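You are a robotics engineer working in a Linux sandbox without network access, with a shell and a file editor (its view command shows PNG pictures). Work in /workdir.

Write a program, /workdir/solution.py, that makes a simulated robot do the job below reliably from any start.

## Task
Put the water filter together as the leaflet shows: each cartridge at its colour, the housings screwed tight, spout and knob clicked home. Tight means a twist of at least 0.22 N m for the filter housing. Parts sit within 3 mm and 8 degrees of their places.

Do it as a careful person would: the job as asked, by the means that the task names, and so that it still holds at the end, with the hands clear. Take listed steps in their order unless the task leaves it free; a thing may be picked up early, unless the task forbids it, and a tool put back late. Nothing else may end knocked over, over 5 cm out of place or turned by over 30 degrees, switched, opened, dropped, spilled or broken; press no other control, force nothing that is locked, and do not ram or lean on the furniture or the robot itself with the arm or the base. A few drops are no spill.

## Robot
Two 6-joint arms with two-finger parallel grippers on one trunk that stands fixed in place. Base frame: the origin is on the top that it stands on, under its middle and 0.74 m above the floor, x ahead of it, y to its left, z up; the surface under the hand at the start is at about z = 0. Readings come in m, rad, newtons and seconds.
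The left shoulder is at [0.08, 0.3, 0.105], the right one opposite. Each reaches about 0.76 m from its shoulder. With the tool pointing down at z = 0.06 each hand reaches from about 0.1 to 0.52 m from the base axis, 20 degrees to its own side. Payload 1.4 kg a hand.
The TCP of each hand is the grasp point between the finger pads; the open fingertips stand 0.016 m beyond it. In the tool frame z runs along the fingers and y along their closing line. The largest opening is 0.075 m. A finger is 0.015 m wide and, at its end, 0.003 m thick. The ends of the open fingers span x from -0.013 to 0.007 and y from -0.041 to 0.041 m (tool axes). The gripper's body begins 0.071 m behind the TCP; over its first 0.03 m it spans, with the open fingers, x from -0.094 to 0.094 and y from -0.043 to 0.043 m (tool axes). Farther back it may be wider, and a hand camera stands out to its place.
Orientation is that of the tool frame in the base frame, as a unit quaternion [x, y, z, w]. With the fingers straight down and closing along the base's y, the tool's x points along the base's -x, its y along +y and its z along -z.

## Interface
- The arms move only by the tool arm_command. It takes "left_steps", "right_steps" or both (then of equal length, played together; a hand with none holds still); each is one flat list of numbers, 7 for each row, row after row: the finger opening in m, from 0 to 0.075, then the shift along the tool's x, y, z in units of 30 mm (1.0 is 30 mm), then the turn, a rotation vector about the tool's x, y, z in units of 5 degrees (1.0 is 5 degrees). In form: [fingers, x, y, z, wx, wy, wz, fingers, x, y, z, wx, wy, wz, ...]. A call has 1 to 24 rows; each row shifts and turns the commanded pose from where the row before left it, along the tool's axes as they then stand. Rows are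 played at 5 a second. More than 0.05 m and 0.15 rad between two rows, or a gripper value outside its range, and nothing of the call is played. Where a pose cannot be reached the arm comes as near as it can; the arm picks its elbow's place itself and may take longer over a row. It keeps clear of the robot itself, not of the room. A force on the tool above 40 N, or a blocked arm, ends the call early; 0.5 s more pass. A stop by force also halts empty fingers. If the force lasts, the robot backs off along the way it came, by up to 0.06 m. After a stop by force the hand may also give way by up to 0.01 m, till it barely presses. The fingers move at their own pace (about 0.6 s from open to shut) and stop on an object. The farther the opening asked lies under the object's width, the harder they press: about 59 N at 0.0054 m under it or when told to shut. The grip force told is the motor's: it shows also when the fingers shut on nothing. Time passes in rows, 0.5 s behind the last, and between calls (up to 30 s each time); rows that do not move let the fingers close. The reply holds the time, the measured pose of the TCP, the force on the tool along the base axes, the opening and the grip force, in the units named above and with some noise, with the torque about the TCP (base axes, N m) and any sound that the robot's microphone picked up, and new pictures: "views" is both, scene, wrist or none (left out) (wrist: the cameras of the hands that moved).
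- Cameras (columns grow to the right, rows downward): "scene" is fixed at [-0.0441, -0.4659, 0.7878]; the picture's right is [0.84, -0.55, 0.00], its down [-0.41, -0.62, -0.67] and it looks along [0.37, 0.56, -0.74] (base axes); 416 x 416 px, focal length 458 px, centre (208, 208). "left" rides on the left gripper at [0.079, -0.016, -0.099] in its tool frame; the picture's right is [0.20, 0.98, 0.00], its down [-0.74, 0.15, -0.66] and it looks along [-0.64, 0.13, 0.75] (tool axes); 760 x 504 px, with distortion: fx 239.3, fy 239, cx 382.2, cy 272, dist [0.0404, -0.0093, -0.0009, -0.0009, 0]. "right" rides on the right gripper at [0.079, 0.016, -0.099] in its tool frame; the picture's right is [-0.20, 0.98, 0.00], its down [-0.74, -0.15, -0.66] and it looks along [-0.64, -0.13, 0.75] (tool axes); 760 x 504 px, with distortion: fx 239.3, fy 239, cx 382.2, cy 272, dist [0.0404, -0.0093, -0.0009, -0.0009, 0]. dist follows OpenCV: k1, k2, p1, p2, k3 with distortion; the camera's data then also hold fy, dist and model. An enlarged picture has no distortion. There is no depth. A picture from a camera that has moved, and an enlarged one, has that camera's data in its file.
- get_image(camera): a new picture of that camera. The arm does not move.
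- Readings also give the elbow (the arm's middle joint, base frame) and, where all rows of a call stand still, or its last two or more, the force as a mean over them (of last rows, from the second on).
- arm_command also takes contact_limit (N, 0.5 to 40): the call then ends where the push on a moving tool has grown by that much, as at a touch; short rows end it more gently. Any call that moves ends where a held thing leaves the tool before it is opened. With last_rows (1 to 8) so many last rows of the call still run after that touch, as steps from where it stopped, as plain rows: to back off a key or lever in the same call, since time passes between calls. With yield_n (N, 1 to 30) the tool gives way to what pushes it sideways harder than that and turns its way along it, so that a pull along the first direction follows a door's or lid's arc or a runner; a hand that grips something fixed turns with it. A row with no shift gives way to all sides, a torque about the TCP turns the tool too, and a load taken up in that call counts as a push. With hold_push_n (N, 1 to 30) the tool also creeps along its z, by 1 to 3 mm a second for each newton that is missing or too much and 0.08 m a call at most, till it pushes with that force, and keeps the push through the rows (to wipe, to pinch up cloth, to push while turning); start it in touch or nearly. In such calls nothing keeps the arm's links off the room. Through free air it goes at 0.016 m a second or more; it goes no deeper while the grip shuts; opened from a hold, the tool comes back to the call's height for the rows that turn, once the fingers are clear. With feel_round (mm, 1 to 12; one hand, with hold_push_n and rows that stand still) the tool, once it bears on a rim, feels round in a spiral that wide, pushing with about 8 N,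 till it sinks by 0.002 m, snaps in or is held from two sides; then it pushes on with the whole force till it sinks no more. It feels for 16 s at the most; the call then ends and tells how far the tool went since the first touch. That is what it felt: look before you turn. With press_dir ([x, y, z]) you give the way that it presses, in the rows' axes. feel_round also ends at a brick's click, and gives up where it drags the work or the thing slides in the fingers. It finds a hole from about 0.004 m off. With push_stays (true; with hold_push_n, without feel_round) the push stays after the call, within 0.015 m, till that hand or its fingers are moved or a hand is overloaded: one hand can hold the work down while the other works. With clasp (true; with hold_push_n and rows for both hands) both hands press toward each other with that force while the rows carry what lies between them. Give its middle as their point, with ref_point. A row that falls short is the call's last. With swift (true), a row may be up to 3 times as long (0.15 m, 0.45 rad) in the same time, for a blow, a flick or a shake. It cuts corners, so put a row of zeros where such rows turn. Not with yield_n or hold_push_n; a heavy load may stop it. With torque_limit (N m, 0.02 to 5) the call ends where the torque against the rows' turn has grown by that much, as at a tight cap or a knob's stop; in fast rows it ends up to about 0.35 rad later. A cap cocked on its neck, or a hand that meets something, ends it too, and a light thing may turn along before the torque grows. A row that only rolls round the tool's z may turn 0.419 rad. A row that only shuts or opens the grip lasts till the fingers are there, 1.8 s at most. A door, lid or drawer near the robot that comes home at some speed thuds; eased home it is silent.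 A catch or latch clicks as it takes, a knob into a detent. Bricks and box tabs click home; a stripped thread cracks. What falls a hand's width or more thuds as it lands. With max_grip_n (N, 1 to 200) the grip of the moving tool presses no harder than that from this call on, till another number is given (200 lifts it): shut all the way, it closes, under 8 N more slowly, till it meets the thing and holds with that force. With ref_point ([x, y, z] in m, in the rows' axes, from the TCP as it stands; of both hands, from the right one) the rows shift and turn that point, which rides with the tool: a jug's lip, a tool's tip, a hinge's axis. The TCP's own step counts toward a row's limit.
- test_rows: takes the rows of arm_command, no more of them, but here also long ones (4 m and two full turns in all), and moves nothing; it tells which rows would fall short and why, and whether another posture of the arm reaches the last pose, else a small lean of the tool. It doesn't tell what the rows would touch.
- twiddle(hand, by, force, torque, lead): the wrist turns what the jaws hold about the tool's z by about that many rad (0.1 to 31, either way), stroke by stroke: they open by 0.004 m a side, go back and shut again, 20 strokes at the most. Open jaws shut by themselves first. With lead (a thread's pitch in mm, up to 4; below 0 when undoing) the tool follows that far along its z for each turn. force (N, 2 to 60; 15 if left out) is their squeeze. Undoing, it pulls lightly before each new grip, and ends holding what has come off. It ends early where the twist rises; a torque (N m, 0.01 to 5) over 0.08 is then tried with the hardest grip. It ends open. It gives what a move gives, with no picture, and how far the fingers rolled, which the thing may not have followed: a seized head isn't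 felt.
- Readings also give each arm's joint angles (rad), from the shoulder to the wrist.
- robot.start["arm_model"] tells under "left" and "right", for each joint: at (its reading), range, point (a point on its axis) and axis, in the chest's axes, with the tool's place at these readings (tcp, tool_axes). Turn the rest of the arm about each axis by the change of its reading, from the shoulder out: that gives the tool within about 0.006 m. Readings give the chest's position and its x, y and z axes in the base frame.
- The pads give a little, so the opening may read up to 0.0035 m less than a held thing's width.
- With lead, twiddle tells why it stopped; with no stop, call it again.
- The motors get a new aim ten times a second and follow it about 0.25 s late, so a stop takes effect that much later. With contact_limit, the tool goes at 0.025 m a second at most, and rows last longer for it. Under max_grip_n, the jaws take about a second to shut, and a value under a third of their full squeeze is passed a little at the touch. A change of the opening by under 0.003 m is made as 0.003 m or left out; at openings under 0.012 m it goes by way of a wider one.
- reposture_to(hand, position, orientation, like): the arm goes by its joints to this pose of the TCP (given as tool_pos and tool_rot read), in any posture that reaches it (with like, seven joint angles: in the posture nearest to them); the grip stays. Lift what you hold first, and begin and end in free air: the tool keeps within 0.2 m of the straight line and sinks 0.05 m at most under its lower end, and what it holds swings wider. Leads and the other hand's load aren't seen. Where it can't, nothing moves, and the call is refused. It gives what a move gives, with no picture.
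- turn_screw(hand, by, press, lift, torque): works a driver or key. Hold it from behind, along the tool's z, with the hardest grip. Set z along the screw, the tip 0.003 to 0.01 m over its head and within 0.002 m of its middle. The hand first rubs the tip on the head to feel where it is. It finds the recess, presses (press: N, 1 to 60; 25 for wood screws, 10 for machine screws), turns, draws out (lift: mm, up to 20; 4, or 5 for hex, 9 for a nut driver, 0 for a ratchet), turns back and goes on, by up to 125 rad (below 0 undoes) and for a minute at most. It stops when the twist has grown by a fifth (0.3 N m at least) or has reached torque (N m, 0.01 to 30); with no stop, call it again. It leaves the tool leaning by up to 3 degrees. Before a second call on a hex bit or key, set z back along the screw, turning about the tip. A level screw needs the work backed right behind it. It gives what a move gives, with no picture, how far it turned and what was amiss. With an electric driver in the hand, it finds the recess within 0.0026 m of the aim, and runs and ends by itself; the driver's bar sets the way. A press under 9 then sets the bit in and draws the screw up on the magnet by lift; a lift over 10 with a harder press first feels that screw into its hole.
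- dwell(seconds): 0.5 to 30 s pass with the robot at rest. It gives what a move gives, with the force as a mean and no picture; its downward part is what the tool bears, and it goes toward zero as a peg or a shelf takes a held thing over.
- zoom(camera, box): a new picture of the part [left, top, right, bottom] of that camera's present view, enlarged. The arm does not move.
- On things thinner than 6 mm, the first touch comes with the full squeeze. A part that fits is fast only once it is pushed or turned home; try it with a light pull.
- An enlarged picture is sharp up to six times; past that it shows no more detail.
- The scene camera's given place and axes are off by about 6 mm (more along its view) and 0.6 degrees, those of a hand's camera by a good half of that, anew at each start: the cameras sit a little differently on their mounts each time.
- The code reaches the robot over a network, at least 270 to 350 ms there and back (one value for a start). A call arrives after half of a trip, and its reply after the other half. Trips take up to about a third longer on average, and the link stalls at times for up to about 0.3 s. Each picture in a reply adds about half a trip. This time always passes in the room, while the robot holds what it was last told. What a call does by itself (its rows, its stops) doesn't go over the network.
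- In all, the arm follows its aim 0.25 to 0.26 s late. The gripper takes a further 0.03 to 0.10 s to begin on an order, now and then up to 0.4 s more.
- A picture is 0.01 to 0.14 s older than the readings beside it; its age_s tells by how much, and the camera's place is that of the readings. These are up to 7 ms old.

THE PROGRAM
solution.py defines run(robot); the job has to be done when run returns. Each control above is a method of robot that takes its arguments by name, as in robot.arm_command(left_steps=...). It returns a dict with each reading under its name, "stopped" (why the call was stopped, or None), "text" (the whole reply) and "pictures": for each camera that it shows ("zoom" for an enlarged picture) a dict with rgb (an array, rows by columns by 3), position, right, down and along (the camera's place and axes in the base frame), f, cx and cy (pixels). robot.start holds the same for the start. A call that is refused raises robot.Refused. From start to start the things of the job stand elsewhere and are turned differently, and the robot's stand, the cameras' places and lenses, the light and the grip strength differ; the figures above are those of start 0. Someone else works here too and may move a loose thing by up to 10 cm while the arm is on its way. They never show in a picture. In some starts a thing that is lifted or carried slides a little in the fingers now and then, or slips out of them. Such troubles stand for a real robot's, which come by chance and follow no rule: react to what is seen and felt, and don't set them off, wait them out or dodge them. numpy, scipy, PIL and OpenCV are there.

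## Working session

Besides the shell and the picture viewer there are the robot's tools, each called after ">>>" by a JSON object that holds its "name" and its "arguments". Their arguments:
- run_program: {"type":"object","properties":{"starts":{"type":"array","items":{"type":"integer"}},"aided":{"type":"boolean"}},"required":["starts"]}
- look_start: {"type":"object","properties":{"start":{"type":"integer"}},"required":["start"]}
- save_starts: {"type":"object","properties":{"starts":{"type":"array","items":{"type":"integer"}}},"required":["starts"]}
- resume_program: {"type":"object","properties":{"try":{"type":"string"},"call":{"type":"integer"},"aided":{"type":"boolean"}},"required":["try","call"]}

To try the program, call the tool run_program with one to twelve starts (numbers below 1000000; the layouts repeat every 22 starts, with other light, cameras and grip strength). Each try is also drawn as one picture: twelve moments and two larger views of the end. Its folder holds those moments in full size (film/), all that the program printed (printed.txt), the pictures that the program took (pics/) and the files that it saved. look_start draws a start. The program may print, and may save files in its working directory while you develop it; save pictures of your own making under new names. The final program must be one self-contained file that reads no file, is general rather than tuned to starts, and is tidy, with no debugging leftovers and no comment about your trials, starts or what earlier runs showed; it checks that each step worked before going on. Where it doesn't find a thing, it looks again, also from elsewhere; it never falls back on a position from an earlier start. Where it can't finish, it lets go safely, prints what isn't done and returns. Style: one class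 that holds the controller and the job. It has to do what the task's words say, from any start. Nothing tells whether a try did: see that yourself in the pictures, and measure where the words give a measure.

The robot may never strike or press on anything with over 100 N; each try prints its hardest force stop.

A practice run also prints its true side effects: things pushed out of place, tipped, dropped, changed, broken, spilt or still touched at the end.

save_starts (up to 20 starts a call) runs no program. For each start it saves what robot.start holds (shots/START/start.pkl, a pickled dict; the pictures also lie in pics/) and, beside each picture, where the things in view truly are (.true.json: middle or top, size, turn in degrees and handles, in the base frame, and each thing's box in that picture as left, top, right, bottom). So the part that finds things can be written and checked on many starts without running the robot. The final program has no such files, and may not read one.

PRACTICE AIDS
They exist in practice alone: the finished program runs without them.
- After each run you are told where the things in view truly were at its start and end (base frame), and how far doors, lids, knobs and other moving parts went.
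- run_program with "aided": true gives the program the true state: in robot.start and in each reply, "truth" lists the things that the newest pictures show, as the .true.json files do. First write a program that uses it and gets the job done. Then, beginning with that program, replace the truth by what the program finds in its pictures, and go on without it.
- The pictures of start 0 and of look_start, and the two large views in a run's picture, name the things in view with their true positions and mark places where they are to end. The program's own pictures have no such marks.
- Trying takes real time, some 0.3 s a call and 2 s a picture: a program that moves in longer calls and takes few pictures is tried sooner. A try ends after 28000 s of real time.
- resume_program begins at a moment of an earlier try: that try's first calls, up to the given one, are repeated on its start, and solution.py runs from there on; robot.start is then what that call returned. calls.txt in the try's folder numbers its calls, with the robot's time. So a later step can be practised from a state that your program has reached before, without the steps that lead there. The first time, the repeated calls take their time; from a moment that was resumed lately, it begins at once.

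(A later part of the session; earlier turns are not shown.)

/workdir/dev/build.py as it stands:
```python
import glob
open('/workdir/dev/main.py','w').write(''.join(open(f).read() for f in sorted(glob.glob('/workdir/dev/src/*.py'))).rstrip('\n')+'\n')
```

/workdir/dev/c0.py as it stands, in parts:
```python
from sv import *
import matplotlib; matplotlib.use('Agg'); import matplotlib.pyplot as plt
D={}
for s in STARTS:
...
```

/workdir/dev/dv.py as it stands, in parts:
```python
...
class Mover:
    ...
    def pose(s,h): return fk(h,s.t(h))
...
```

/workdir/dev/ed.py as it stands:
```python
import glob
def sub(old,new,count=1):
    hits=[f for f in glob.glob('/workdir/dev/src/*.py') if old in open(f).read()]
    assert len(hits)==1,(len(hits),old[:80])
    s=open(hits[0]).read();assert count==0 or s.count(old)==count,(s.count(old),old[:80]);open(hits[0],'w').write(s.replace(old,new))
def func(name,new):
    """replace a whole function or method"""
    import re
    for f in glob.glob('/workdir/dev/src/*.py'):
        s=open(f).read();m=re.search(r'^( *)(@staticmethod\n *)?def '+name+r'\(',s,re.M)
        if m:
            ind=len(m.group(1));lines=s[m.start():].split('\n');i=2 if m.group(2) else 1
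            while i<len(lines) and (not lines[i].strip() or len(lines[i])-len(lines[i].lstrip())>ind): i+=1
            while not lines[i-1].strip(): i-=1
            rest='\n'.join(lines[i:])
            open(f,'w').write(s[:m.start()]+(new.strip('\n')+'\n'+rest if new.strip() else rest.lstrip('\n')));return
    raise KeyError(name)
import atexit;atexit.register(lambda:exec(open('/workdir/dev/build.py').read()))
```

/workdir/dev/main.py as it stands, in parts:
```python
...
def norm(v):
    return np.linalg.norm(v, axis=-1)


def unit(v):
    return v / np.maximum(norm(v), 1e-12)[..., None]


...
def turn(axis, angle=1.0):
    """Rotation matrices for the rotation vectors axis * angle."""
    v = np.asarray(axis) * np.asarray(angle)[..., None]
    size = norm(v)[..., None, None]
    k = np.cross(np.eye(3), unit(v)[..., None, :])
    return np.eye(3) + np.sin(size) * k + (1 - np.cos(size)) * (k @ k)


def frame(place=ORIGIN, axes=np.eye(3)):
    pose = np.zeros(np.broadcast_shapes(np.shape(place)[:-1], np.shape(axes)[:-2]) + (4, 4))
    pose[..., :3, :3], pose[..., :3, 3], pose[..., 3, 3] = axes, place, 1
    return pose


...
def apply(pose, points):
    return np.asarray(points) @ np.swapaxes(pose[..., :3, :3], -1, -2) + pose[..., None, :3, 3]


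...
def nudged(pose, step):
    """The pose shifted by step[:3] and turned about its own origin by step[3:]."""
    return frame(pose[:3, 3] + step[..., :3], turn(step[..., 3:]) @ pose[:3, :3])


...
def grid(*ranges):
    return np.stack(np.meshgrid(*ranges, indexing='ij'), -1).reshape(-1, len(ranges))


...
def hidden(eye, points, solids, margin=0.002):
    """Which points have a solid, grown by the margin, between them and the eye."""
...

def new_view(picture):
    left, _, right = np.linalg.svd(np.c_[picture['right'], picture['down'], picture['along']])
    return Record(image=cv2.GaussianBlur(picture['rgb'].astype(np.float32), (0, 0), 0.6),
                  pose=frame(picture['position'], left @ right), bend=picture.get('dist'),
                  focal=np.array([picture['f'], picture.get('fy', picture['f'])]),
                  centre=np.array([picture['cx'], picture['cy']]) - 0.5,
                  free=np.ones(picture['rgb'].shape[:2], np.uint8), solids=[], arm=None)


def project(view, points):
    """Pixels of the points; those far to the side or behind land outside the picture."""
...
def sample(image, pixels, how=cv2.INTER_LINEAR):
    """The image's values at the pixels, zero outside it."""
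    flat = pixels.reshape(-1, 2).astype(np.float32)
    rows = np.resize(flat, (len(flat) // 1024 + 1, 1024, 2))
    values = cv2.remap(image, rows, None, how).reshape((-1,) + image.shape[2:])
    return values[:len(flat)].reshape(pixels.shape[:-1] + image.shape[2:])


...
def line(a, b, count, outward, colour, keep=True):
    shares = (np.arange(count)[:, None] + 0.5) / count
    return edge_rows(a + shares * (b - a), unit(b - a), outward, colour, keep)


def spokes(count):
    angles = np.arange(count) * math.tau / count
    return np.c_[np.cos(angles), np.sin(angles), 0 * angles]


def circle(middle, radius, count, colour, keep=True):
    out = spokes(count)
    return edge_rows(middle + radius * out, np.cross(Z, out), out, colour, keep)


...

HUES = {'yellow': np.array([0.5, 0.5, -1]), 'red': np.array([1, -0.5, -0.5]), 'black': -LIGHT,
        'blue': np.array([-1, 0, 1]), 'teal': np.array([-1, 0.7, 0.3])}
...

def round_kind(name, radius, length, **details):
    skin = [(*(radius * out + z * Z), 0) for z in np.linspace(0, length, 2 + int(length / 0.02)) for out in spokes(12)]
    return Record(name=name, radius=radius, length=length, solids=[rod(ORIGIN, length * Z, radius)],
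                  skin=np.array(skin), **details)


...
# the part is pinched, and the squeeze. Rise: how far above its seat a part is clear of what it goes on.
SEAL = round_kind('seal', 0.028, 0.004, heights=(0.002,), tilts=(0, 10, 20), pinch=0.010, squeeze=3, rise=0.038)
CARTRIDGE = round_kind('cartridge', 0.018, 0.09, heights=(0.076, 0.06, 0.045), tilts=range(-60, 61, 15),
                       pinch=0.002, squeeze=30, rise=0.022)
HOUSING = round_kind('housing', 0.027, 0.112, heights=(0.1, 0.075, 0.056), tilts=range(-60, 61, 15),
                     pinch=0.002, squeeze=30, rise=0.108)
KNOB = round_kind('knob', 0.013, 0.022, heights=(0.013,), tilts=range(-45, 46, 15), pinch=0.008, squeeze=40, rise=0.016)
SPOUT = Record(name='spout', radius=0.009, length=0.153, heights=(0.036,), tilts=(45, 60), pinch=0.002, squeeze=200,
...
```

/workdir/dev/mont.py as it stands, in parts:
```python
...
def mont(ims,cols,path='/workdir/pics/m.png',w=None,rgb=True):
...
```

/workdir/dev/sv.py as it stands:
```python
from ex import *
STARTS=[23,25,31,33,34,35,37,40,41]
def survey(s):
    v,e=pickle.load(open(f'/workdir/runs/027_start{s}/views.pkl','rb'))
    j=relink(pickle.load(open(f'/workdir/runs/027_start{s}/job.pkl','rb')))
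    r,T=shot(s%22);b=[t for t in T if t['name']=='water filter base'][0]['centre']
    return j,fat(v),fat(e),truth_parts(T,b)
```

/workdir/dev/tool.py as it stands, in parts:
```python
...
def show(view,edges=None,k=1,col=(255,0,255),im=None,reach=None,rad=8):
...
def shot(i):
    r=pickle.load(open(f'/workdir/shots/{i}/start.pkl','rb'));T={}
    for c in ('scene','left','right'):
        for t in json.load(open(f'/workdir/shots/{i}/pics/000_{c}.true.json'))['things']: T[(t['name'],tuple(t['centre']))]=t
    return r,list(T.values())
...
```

```bash
cd /workdir/dev; python - <<'E'
s=open('c0.py').read()
s=s.replace("import matplotlib; matplotlib.use('Agg'); import matplotlib.pyplot as plt\n","")
s=s[:s.index('fig,ax')]+'''
im=np.full((700,1400,3),255,np.uint8)
for t in np.arange(-3,3.1,.5):
    for o in (0,700):
        cv2.line(im,(int(o+350+t*140),0),(int(o+350+t*140),700),(210,210,210) if t else (0,0,0),1) if abs(t)<2.5 else 0
    cv2.line(im,(0,int(350-t*140)),(1400,int(350-t*140)),(210,210,210) if t else (0,0,0),1)
col=dict(seal=(255,0,255),yellow=(200,200,0),black=(0,0,0),red=(255,0,0),tube=(0,200,255),cap=(0,0,255),knob=(0,180,0),board=(128,128,0),table=(128,128,128))
for k,c in col.items():
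    d=np.vstack(D[k]);l=np.log(d+.05)
    for x,y in zip(l[:,0]-l[:,1],l[:,2]-l[:,1]): cv2.circle(im,(int(350+x*140),int(350-y*140)),1,c,-1)
    for x,y in zip(l[:,0]-l[:,2],l.mean(1)): cv2.circle(im,(int(1050+x*140),int(350-y*140)),1,c,-1)
    print(k,len(d),np.median(d,0),np.percentile(d.mean(1),[2,10,90,98]))
mont([im],1)
'''
open('c0.py','w').write(s)
E
python c0.py
```

```text
seal 3298 [0.1415 0.1497 0.1492] [0.0917 0.1142 0.1913 0.2416]
yellow 954 [0.6059 0.517  0.2179] [0.2295 0.2872 0.6547 0.7994]
black 1007 [0.1213 0.1221 0.1259] [0.0499 0.0719 0.1973 0.2285]
red 493 [0.5705 0.2252 0.1644] [0.1624 0.1985 0.6203 1.0067]
tube 2375 [0.2751 0.375  0.4793] [0.2096 0.2667 0.5683 0.7916]
cap 1537 [0.3412 0.4426 0.5013] [0.1853 0.2692 0.7558 0.8497]
knob 244 [0.1469 0.4632 0.4167] [0.1107 0.1703 0.4621 0.492 ]
board 2279 [0.4382 0.4761 0.4592] [0.2921 0.355  0.5619 0.6162]
table 654 [0.8134 0.8067 0.7804] [0.5682 0.639  1.001  1.0376]
```

View /workdir/pics/m.png

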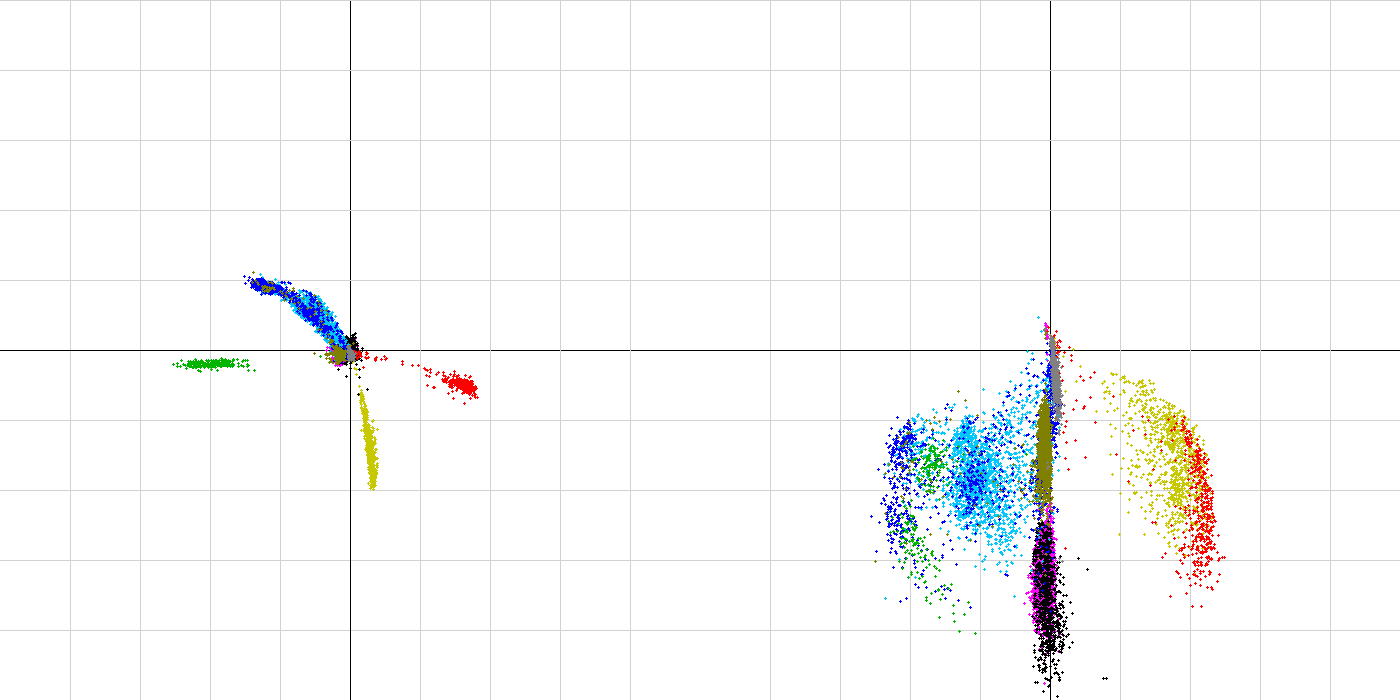

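```bash
cd /workdir/dev; cat > c1.py <<'E'
from sv import *
ims=[]
for s in STARTS[:9]:
    j,v,e,P=survey(s)
    w=v[9];ims.append(show(w,np.vstack([pe(p,w) for p in P if p.kind is not SPOUT]))[:330])
    r,T=shot(s%22)
    if s in(23,25):
        for t in T: print({k:v for k,v in t.items() if k!='box'})
mont(ims,3,w=600)
E
python c1.py | cut -c1-200
```

```text
{'name': 'housing seal', 'centre': [0.415, 0.24, 0.021], 'size': [0.056, 0.056, 0.004], 'yaw': -90.0, 'tilt': 0, 'foot_top_z': [0.019, 0.023]}
{'name': 'sediment cartridge', 'centre': [0.254, 0.248, 0.055], 'size': [0.036, 0.036, 0.09], 'yaw': 47.0, 'tilt': 0, 'foot_top_z': [0.01, 0.1]}
{'name': 'housing seal', 'centre': [0.415, 0.148, 0.021], 'size': [0.056, 0.056, 0.004], 'yaw': -90.0, 'tilt': 0, 'foot_top_z': [0.019, 0.023]}
{'name': 'carbon cartridge', 'centre': [0.301, 0.327, 0.055], 'size': [0.036, 0.036, 0.09], 'yaw': -11.0, 'tilt': 0, 'foot_top_z': [0.01, 0.1]}
{'name': 'housing seal', 'centre': [0.415, 0.056, 0.021], 'size': [0.056, 0.056, 0.004], 'yaw': -90.0, 'tilt': 0, 'foot_top_z': [0.019, 0.023]}
{'name': 'ceramic cartridge', 'centre': [0.223, 0.36, 0.055], 'size': [0.036, 0.036, 0.09], 'yaw': 135.0, 'tilt': 0, 'foot_top_z': [0.01, 0.1]}
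{'name': 'filter housing', 'centre': [0.221, -0.169, 0.037], 'size': [0.054, 0.054, 0.112], 'yaw': 86.0, 'tilt': 90, 'foot_top_z': [-0.001, 0.075]}
{'name': 'filter housing', 'centre': [0.217, -0.306, 0.037], 'size': [0.054, 0.054, 0.112], 'yaw': 172.0, 'tilt': 91, 'foot_top_z': [0.004, 0.069]}
{'name': 'filter housing', 'centre': [0.413, -0.269, 0.037], 'size': [0.054, 0.054, 0.112], 'yaw': 91.0, 'tilt': 90, 'foot_top_z': [0.001, 0.073]}
{'name': 'filter spout', 'centre': [0.43, -0.148, 0.087], 'size': [0.076, 0.018, 0.153], 'yaw': -90.0, 'tilt': 4, 'foot_top_z': [0.008, 0.166]}
{'name': 'flow knob', 'centre': [0.473, -0.101, 0.021], 'size': [0.026, 0.026, 0.022], 'yaw': 45.0, 'tilt': 0, 'foot_top_z': [0.01, 0.032]}
{'name': 'grey filter board', 'centre': [0.355, 0.045, 0.014], 'size': [0.72, 0.33, 0.028], 'yaw': -90.0, 'tilt': 0, 'foot_top_z': [0.0, 0.028]}
{'name': 'water filter base', 'centre': [0.28, 0.045, 0.046], 'size': [0.33, 0.1, 0.071], 'yaw': -90.0, 'tilt': 0, 'foot_top_z': [0.01, 0.081]}
{'name': 'leaflet', 'centre': [0.639, 0.047, 0.133], 'size': [0.42, 0.193, 0.265], 'yaw': -92.0, 'tilt': 0, 'foot_top_z': [0.0, 0.265]}
{'name': 'housing seal', 'centre': [0.415, 0.29, 0.021], 'size': [0.056, 0.056, 0.004], 'yaw': -90.0, 'tilt': 0, 'foot_top_z': [0.019, 0.023]}
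{'name': 'sediment cartridge', 'centre': [0.221, 0.319, 0.055], 'size': [0.036, 0.036, 0.09], 'yaw': 154.0, 'tilt': 0, 'foot_top_z': [0.01, 0.1]}
{'name': 'housing seal', 'centre': [0.415, 0.198, 0.021], 'size': [0.056, 0.056, 0.004], 'yaw': -90.0, 'tilt': 0, 'foot_top_z': [0.019, 0.023]}
{'name': 'carbon cartridge', 'centre': [0.377, 0.379, 0.055], 'size': [0.036, 0.036, 0.09], 'yaw': -114.0, 'tilt': 0, 'foot_top_z': [0.01, 0.1]}
{'name': 'housing seal', 'centre': [0.415, 0.106, 0.021], 'size': [0.056, 0.056, 0.004], 'yaw': -90.0, 'tilt': 0, 'foot_top_z': [0.019, 0.023]}
{'name': 'ceramic cartridge', 'centre': [0.23, 0.434, 0.055], 'size': [0.036, 0.036, 0.09], 'yaw': 65.0, 'tilt': 0, 'foot_top_z': [0.01, 0.1]}
{'name': 'filter housing', 'centre': [0.201, -0.132, 0.037], 'size': [0.054, 0.054, 0.112], 'yaw': 108.0, 'tilt': 90, 'foot_top_z': [-0.001, 0.075]}
{'name': 'filter housing', 'centre': [0.225, -0.266, 0.037], 'size': [0.054, 0.054, 0.112], 'yaw': -131.0, 'tilt': 102, 'foot_top_z': [-0.006, 0.08]}
{'name': 'filter housing', 'centre': [0.357, -0.173, 0.037], 'size': [0.054, 0.054, 0.112], 'yaw': 130.0, 'tilt': 90, 'foot_top_z': [0.008, 0.066]}
{'name': 'filter spout', 'centre': [0.43, -0.098, 0.087], 'size': [0.076, 0.018, 0.153], 'yaw': -90.0, 'tilt': 4, 'foot_top_z': [0.008, 0.166]}
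{'name': 'flow knob', 'centre': [0.451, -0.024, 0.021], 'size': [0.026, 0.026, 0.022], 'yaw': -132.0, 'tilt': 0, 'foot_top_z': [0.01, 0.032]}
{'name': 'grey filter board', 'centre': [0.355, 0.095, 0.014], 'size': [0.72, 0.33, 0.028], 'yaw': -90.0, 'tilt': 0, 'foot_top_z': [0.0, 0.028]}
{'name': 'water filter base', 'centre': [0.28, 0.095, 0.046], 'size': [0.33, 0.1, 0.071], 'yaw': -90.0, 'tilt': 0, 'foot_top_z': [0.01, 0.081]}
{'name': 'leaflet', 'centre': [0.638, 0.079, 0.133], 'size': [0.42, 0.193, 0.265], 'yaw': -90.0, 'tilt': 0, 'foot_top_z': [0.0, 0.265]}
```

View /workdir/pics/m.png

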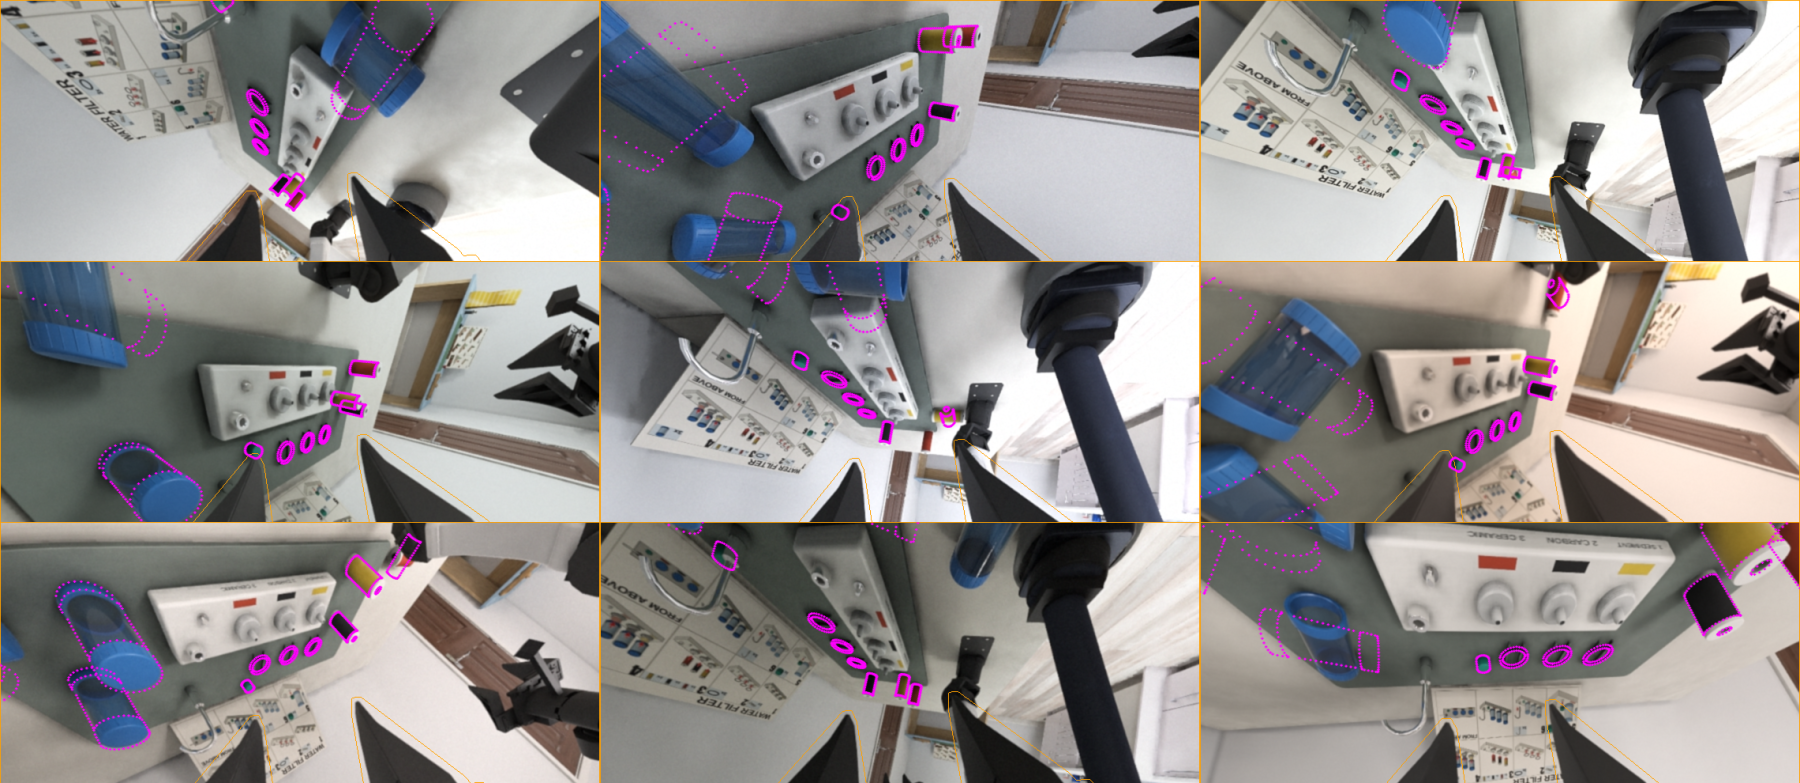

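```bash
cd /workdir/dev; cat > src/50_finding.py <<'E'


# ---------------------------------------------------------------- finding parts

def colour_map(view):
    """For each pixel the index in COLOURS of what it looks like."""
    logs = np.log(view.image / view.white + 0.05).astype(np.float32)
    redness, blueness = logs[..., 0] - logs[..., 1], logs[..., 2] - logs[..., 1]
    colours = np.where(logs.mean(-1) < -1.2, COLOURS.index('black'), COLOURS.index('plain')).astype(np.uint8)
    for name, (red, blue, least) in TINTS.items():
        strength = red * redness + blue * blueness - 1.5 * np.maximum(abs(blue * redness - red * blueness) - 0.04, 0)
        colours[strength > least + 0.3 * (logs.mean(-1) < -1.5)] = COLOURS.index(name)
    return colours * view.free


def silhouette(view, solids):
    """The pixels that these solids cover."""
    covered = np.zeros_like(view.free)
    for solid in solids:
        rim = spokes(12) if solid.round else grid((-1, 1), (-1, 1), [0])
        points = apply(solid.pose, np.vstack([rim + z * Z for z in np.linspace(-1, 1, 5)]) * solid.half)
        pixels = project(view, points[(points - view.pose[:3, 3]) @ view.pose[:3, 2] > 0.01])
        if len(pixels) > 2:
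            cv2.fillConvexPoly(covered, cv2.convexHull(np.rint(pixels).astype(np.int32)), 1)
    return cv2.dilate(covered, np.ones((3, 3), np.uint8)) > 0


def likeness(view, colour, explained):
    """1 where the view shows this colour, -1 where it shows bare room, about 0 where it tells nothing."""
    values = {'unseen': 0, 'plain': -1, colour: 1}
    like = np.float32([values.get(name, -0.2) for name in COLOURS])[view.colours]
    return np.where(silhouette(view, explained) & (like > 0) | silhouette(view, view.solids), np.float32(0), like)


def probe_points(kind, poses, eye):
    """The kind's probes as they lie, for this eye, on a part at each of these poses."""
    axis, to_eye = poses[:, :3, 2], eye - apply(poses, kind.length / 2 * Z[None])[:, 0]
    across = unit(np.cross(axis, to_eye))
    near = np.cross(across, axis)
    rim = near * np.where(dot(axis, to_eye) > 0, -1, 1)[:, None]
    return kind.probes[:, :4] @ np.stack([across, near, rim, axis], 1) + poses[:, None, :3, 3]


def match(kind, poses, views, likes, solids=None):
    """How many views' worth of evidence there is for a part at each pose, and how many could tell."""
    score, telling, weights = 0.0, 0.0, kind.probes[:, 4]
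    for view, like in zip(views, likes):
        points = probe_points(kind, poses, view.pose[:3, 3])
        values = sample(like, project(view, points))
        if solids is not None:
            values *= ~hidden(view.pose[:3, 3], points.reshape(-1, 3), solids).reshape(values.shape)
        score = score + np.where(weights > 0, values, np.maximum(values, 0)) @ weights
        telling = telling + abs(values) @ np.maximum(weights, 0)
    return score, telling


def floor_under(points):
    heights = np.zeros(len(points))
    for slab in FLOORS:
        over = np.all(abs(points[:, :2] - slab.pose[:2, 3]) < slab.half[:2], 1)
        heights[over] = slab.pose[2, 3] + slab.half[2]
    return heights


def posed(kind, middles, axes):
    return frame(middles - kind.length / 2 * axes[..., 2], axes)


def likely_poses(kind, views, likes):
    """Standing and lying poses at the spots where the views show the most of the part's colour."""
    step = 0.003 if kind is SEAL else kind.radius / 4
    spots = grid(np.arange(-0.34, 0.27, step), np.arange(-0.62, 0.62, step), [0])
    spots[:, 2] = floor_under(spots)
    lying = turn(Z, np.arange(12) * math.pi / 12) @ turn(Y, math.pi / 2)
    poses = []
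    for height, axes in [(kind.length / 2, np.eye(3)[None]), (kind.radius, lying)][:1 if kind is SEAL else 2]:
        points = (spots + height * Z)[:, None] + (0.025 * spokes(5) if kind is SEAL else ORIGIN[None])
        shown = sum(np.maximum(sample(like, project(view, points)), -0.5).mean(1) for view, like in zip(views, likes))
        best = np.argsort(-shown)[:400]
        poses.append(posed(kind, (spots[best] + height * Z)[:, None], axes).reshape(-1, 4, 4))
    return np.vstack(poses)


def best_near(kind, pose, spread, views, likes, random):
    """The pose that matches the views best, within about this spread of shifts and turns."""
    middle = pose @ frame(kind.length / 2 * Z)
    step, now = np.zeros(6), np.array(spread, float)
    for _ in range(5):
        steps = step + now * random.normal(size=(200, 6))
        scores = match(kind, nudged(middle, steps) @ frame(-kind.length / 2 * Z), views, likes)[0]
        best = steps[np.argsort(0.01 * norm(steps / spread) ** 2 - scores)[:20]]
        step, now = best.mean(0), 0.8 * best.std(0) + 0.2 * now
    return nudged(middle, step) @ frame(-kind.length / 2 * Z)
E
cat > /tmp/e.py <<'E'
import sys; sys.path.insert(0,'/workdir/dev')
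from ed import *
sub('''def new_view(picture):
    left, _, right''','''def white_of(image):
    pixels = image[::4, ::4].reshape(-1, 3)
    order = np.argsort(pixels.sum(1))
    return pixels[order[int(0.78 * len(order)):int(0.96 * len(order))]].mean(0)


def new_view(picture):
    left, _, right''')
sub('''HUES = {''','''FLOORS = [BOARD] + [box((0.135, y, 0.0145), (0.031, 0.016, 0.0045)) for y in (0.195, 0.103, 0.011)] + [BASE]

# Tints: the direction of a colour in the log ratios of red and blue to green, and its least strength.
TINTS = {'yellow': (0.2, -0.98, 0.25), 'red': (0.96, -0.29, 0.4), 'blue': (-0.75, 0.66, 0.12), 'teal': (-0.99, -0.1, 0.4)}
COLOURS = ['unseen', 'plain', 'black', *TINTS]
HUES = {''')
sub('''def round_kind(name, radius, length, **details):''','''def probes(inside, outside):
    """Points that should and should not show a part's colour, with weights.

    Their coordinates (mm) run across the line of sight, toward the eye, toward the rim that outlines the
    top, and along the axis.
    """
    return np.vstack([np.c_[np.array(points) / 1000, np.full(len(points), weight / len(points))]
                      for points, weight in ((inside, 1), (outside, -1.5))])


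def solid_probes(radius, length, rows):
    def outline(r, beyond):
        sides = [(side * r, 0, 0, z) for side in (-1, 1) for z in np.linspace(0.1, 0.9, rows) * length]
        return sides + [(r * math.sin(a), 0, way * r * math.cos(a), z) for a in (-0.8, 0, 0.8)
                        for way, z in ((1, length + beyond), (-1, -beyond))]

    return probes(outline(0.75 * radius, -3) + [(0, 0, 0, length / 2)], outline(radius + 4, 2))


def round_kind(name, radius, length, **details):''')
sub("pinch=0.010, squeeze=3, rise=0.038)","""pinch=0.010, squeeze=3, rise=0.038,
                  probes=probes(np.c_[25 * spokes(16), [2] * 16], np.c_[np.vstack([17 * spokes(8), 34 * spokes(8)]), [2] * 16]))""")
sub("pinch=0.002, squeeze=30, rise=0.022)","""pinch=0.002, squeeze=30, rise=0.022,
                       probes=probes([(x, y, 0, z) for x, y in ((-12, 12), (0, 17), (12, 12)) for z in (14, 35, 55, 76)],
                                     [(x, 0, 0, z) for x in (-22, 22) for z in (20, 45, 70)]
                                     + [(x, 16, 0, z) for x in (-8, 8) for z in (3, 87)] + [(0, 0, 13, 90), (0, 0, -13, 0)]))""")
sub("pinch=0.002, squeeze=30, rise=0.108)","pinch=0.002, squeeze=30, rise=0.108, probes=solid_probes(27, 112, 4))")
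sub("pinch=0.008, squeeze=40, rise=0.016)","pinch=0.008, squeeze=40, rise=0.016,\n                  probes=solid_probes(13, 22, 2))")
E
python /tmp/e.py
cat > c2.py <<'E'
from sv import *
PAL=np.array([(60,60,60),(200,200,200),(0,0,0),(255,230,0),(255,0,0),(0,80,255),(0,200,120)],np.uint8)
ims=[]
for s,i in zip(STARTS,[2,8,14,10,3,12,14,11,9]):
    j,v,e,P=survey(s);w=(v+e)[i];w.white=white_of(w.image);c=colour_map(w)
    im=PAL[c];im[silhouette(w,w.solids)]//=2
    ims+=[show(w)[:340],im[:340]]
mont(ims,4,w=450)
E
python c2.py
```

```text
(no output)
```

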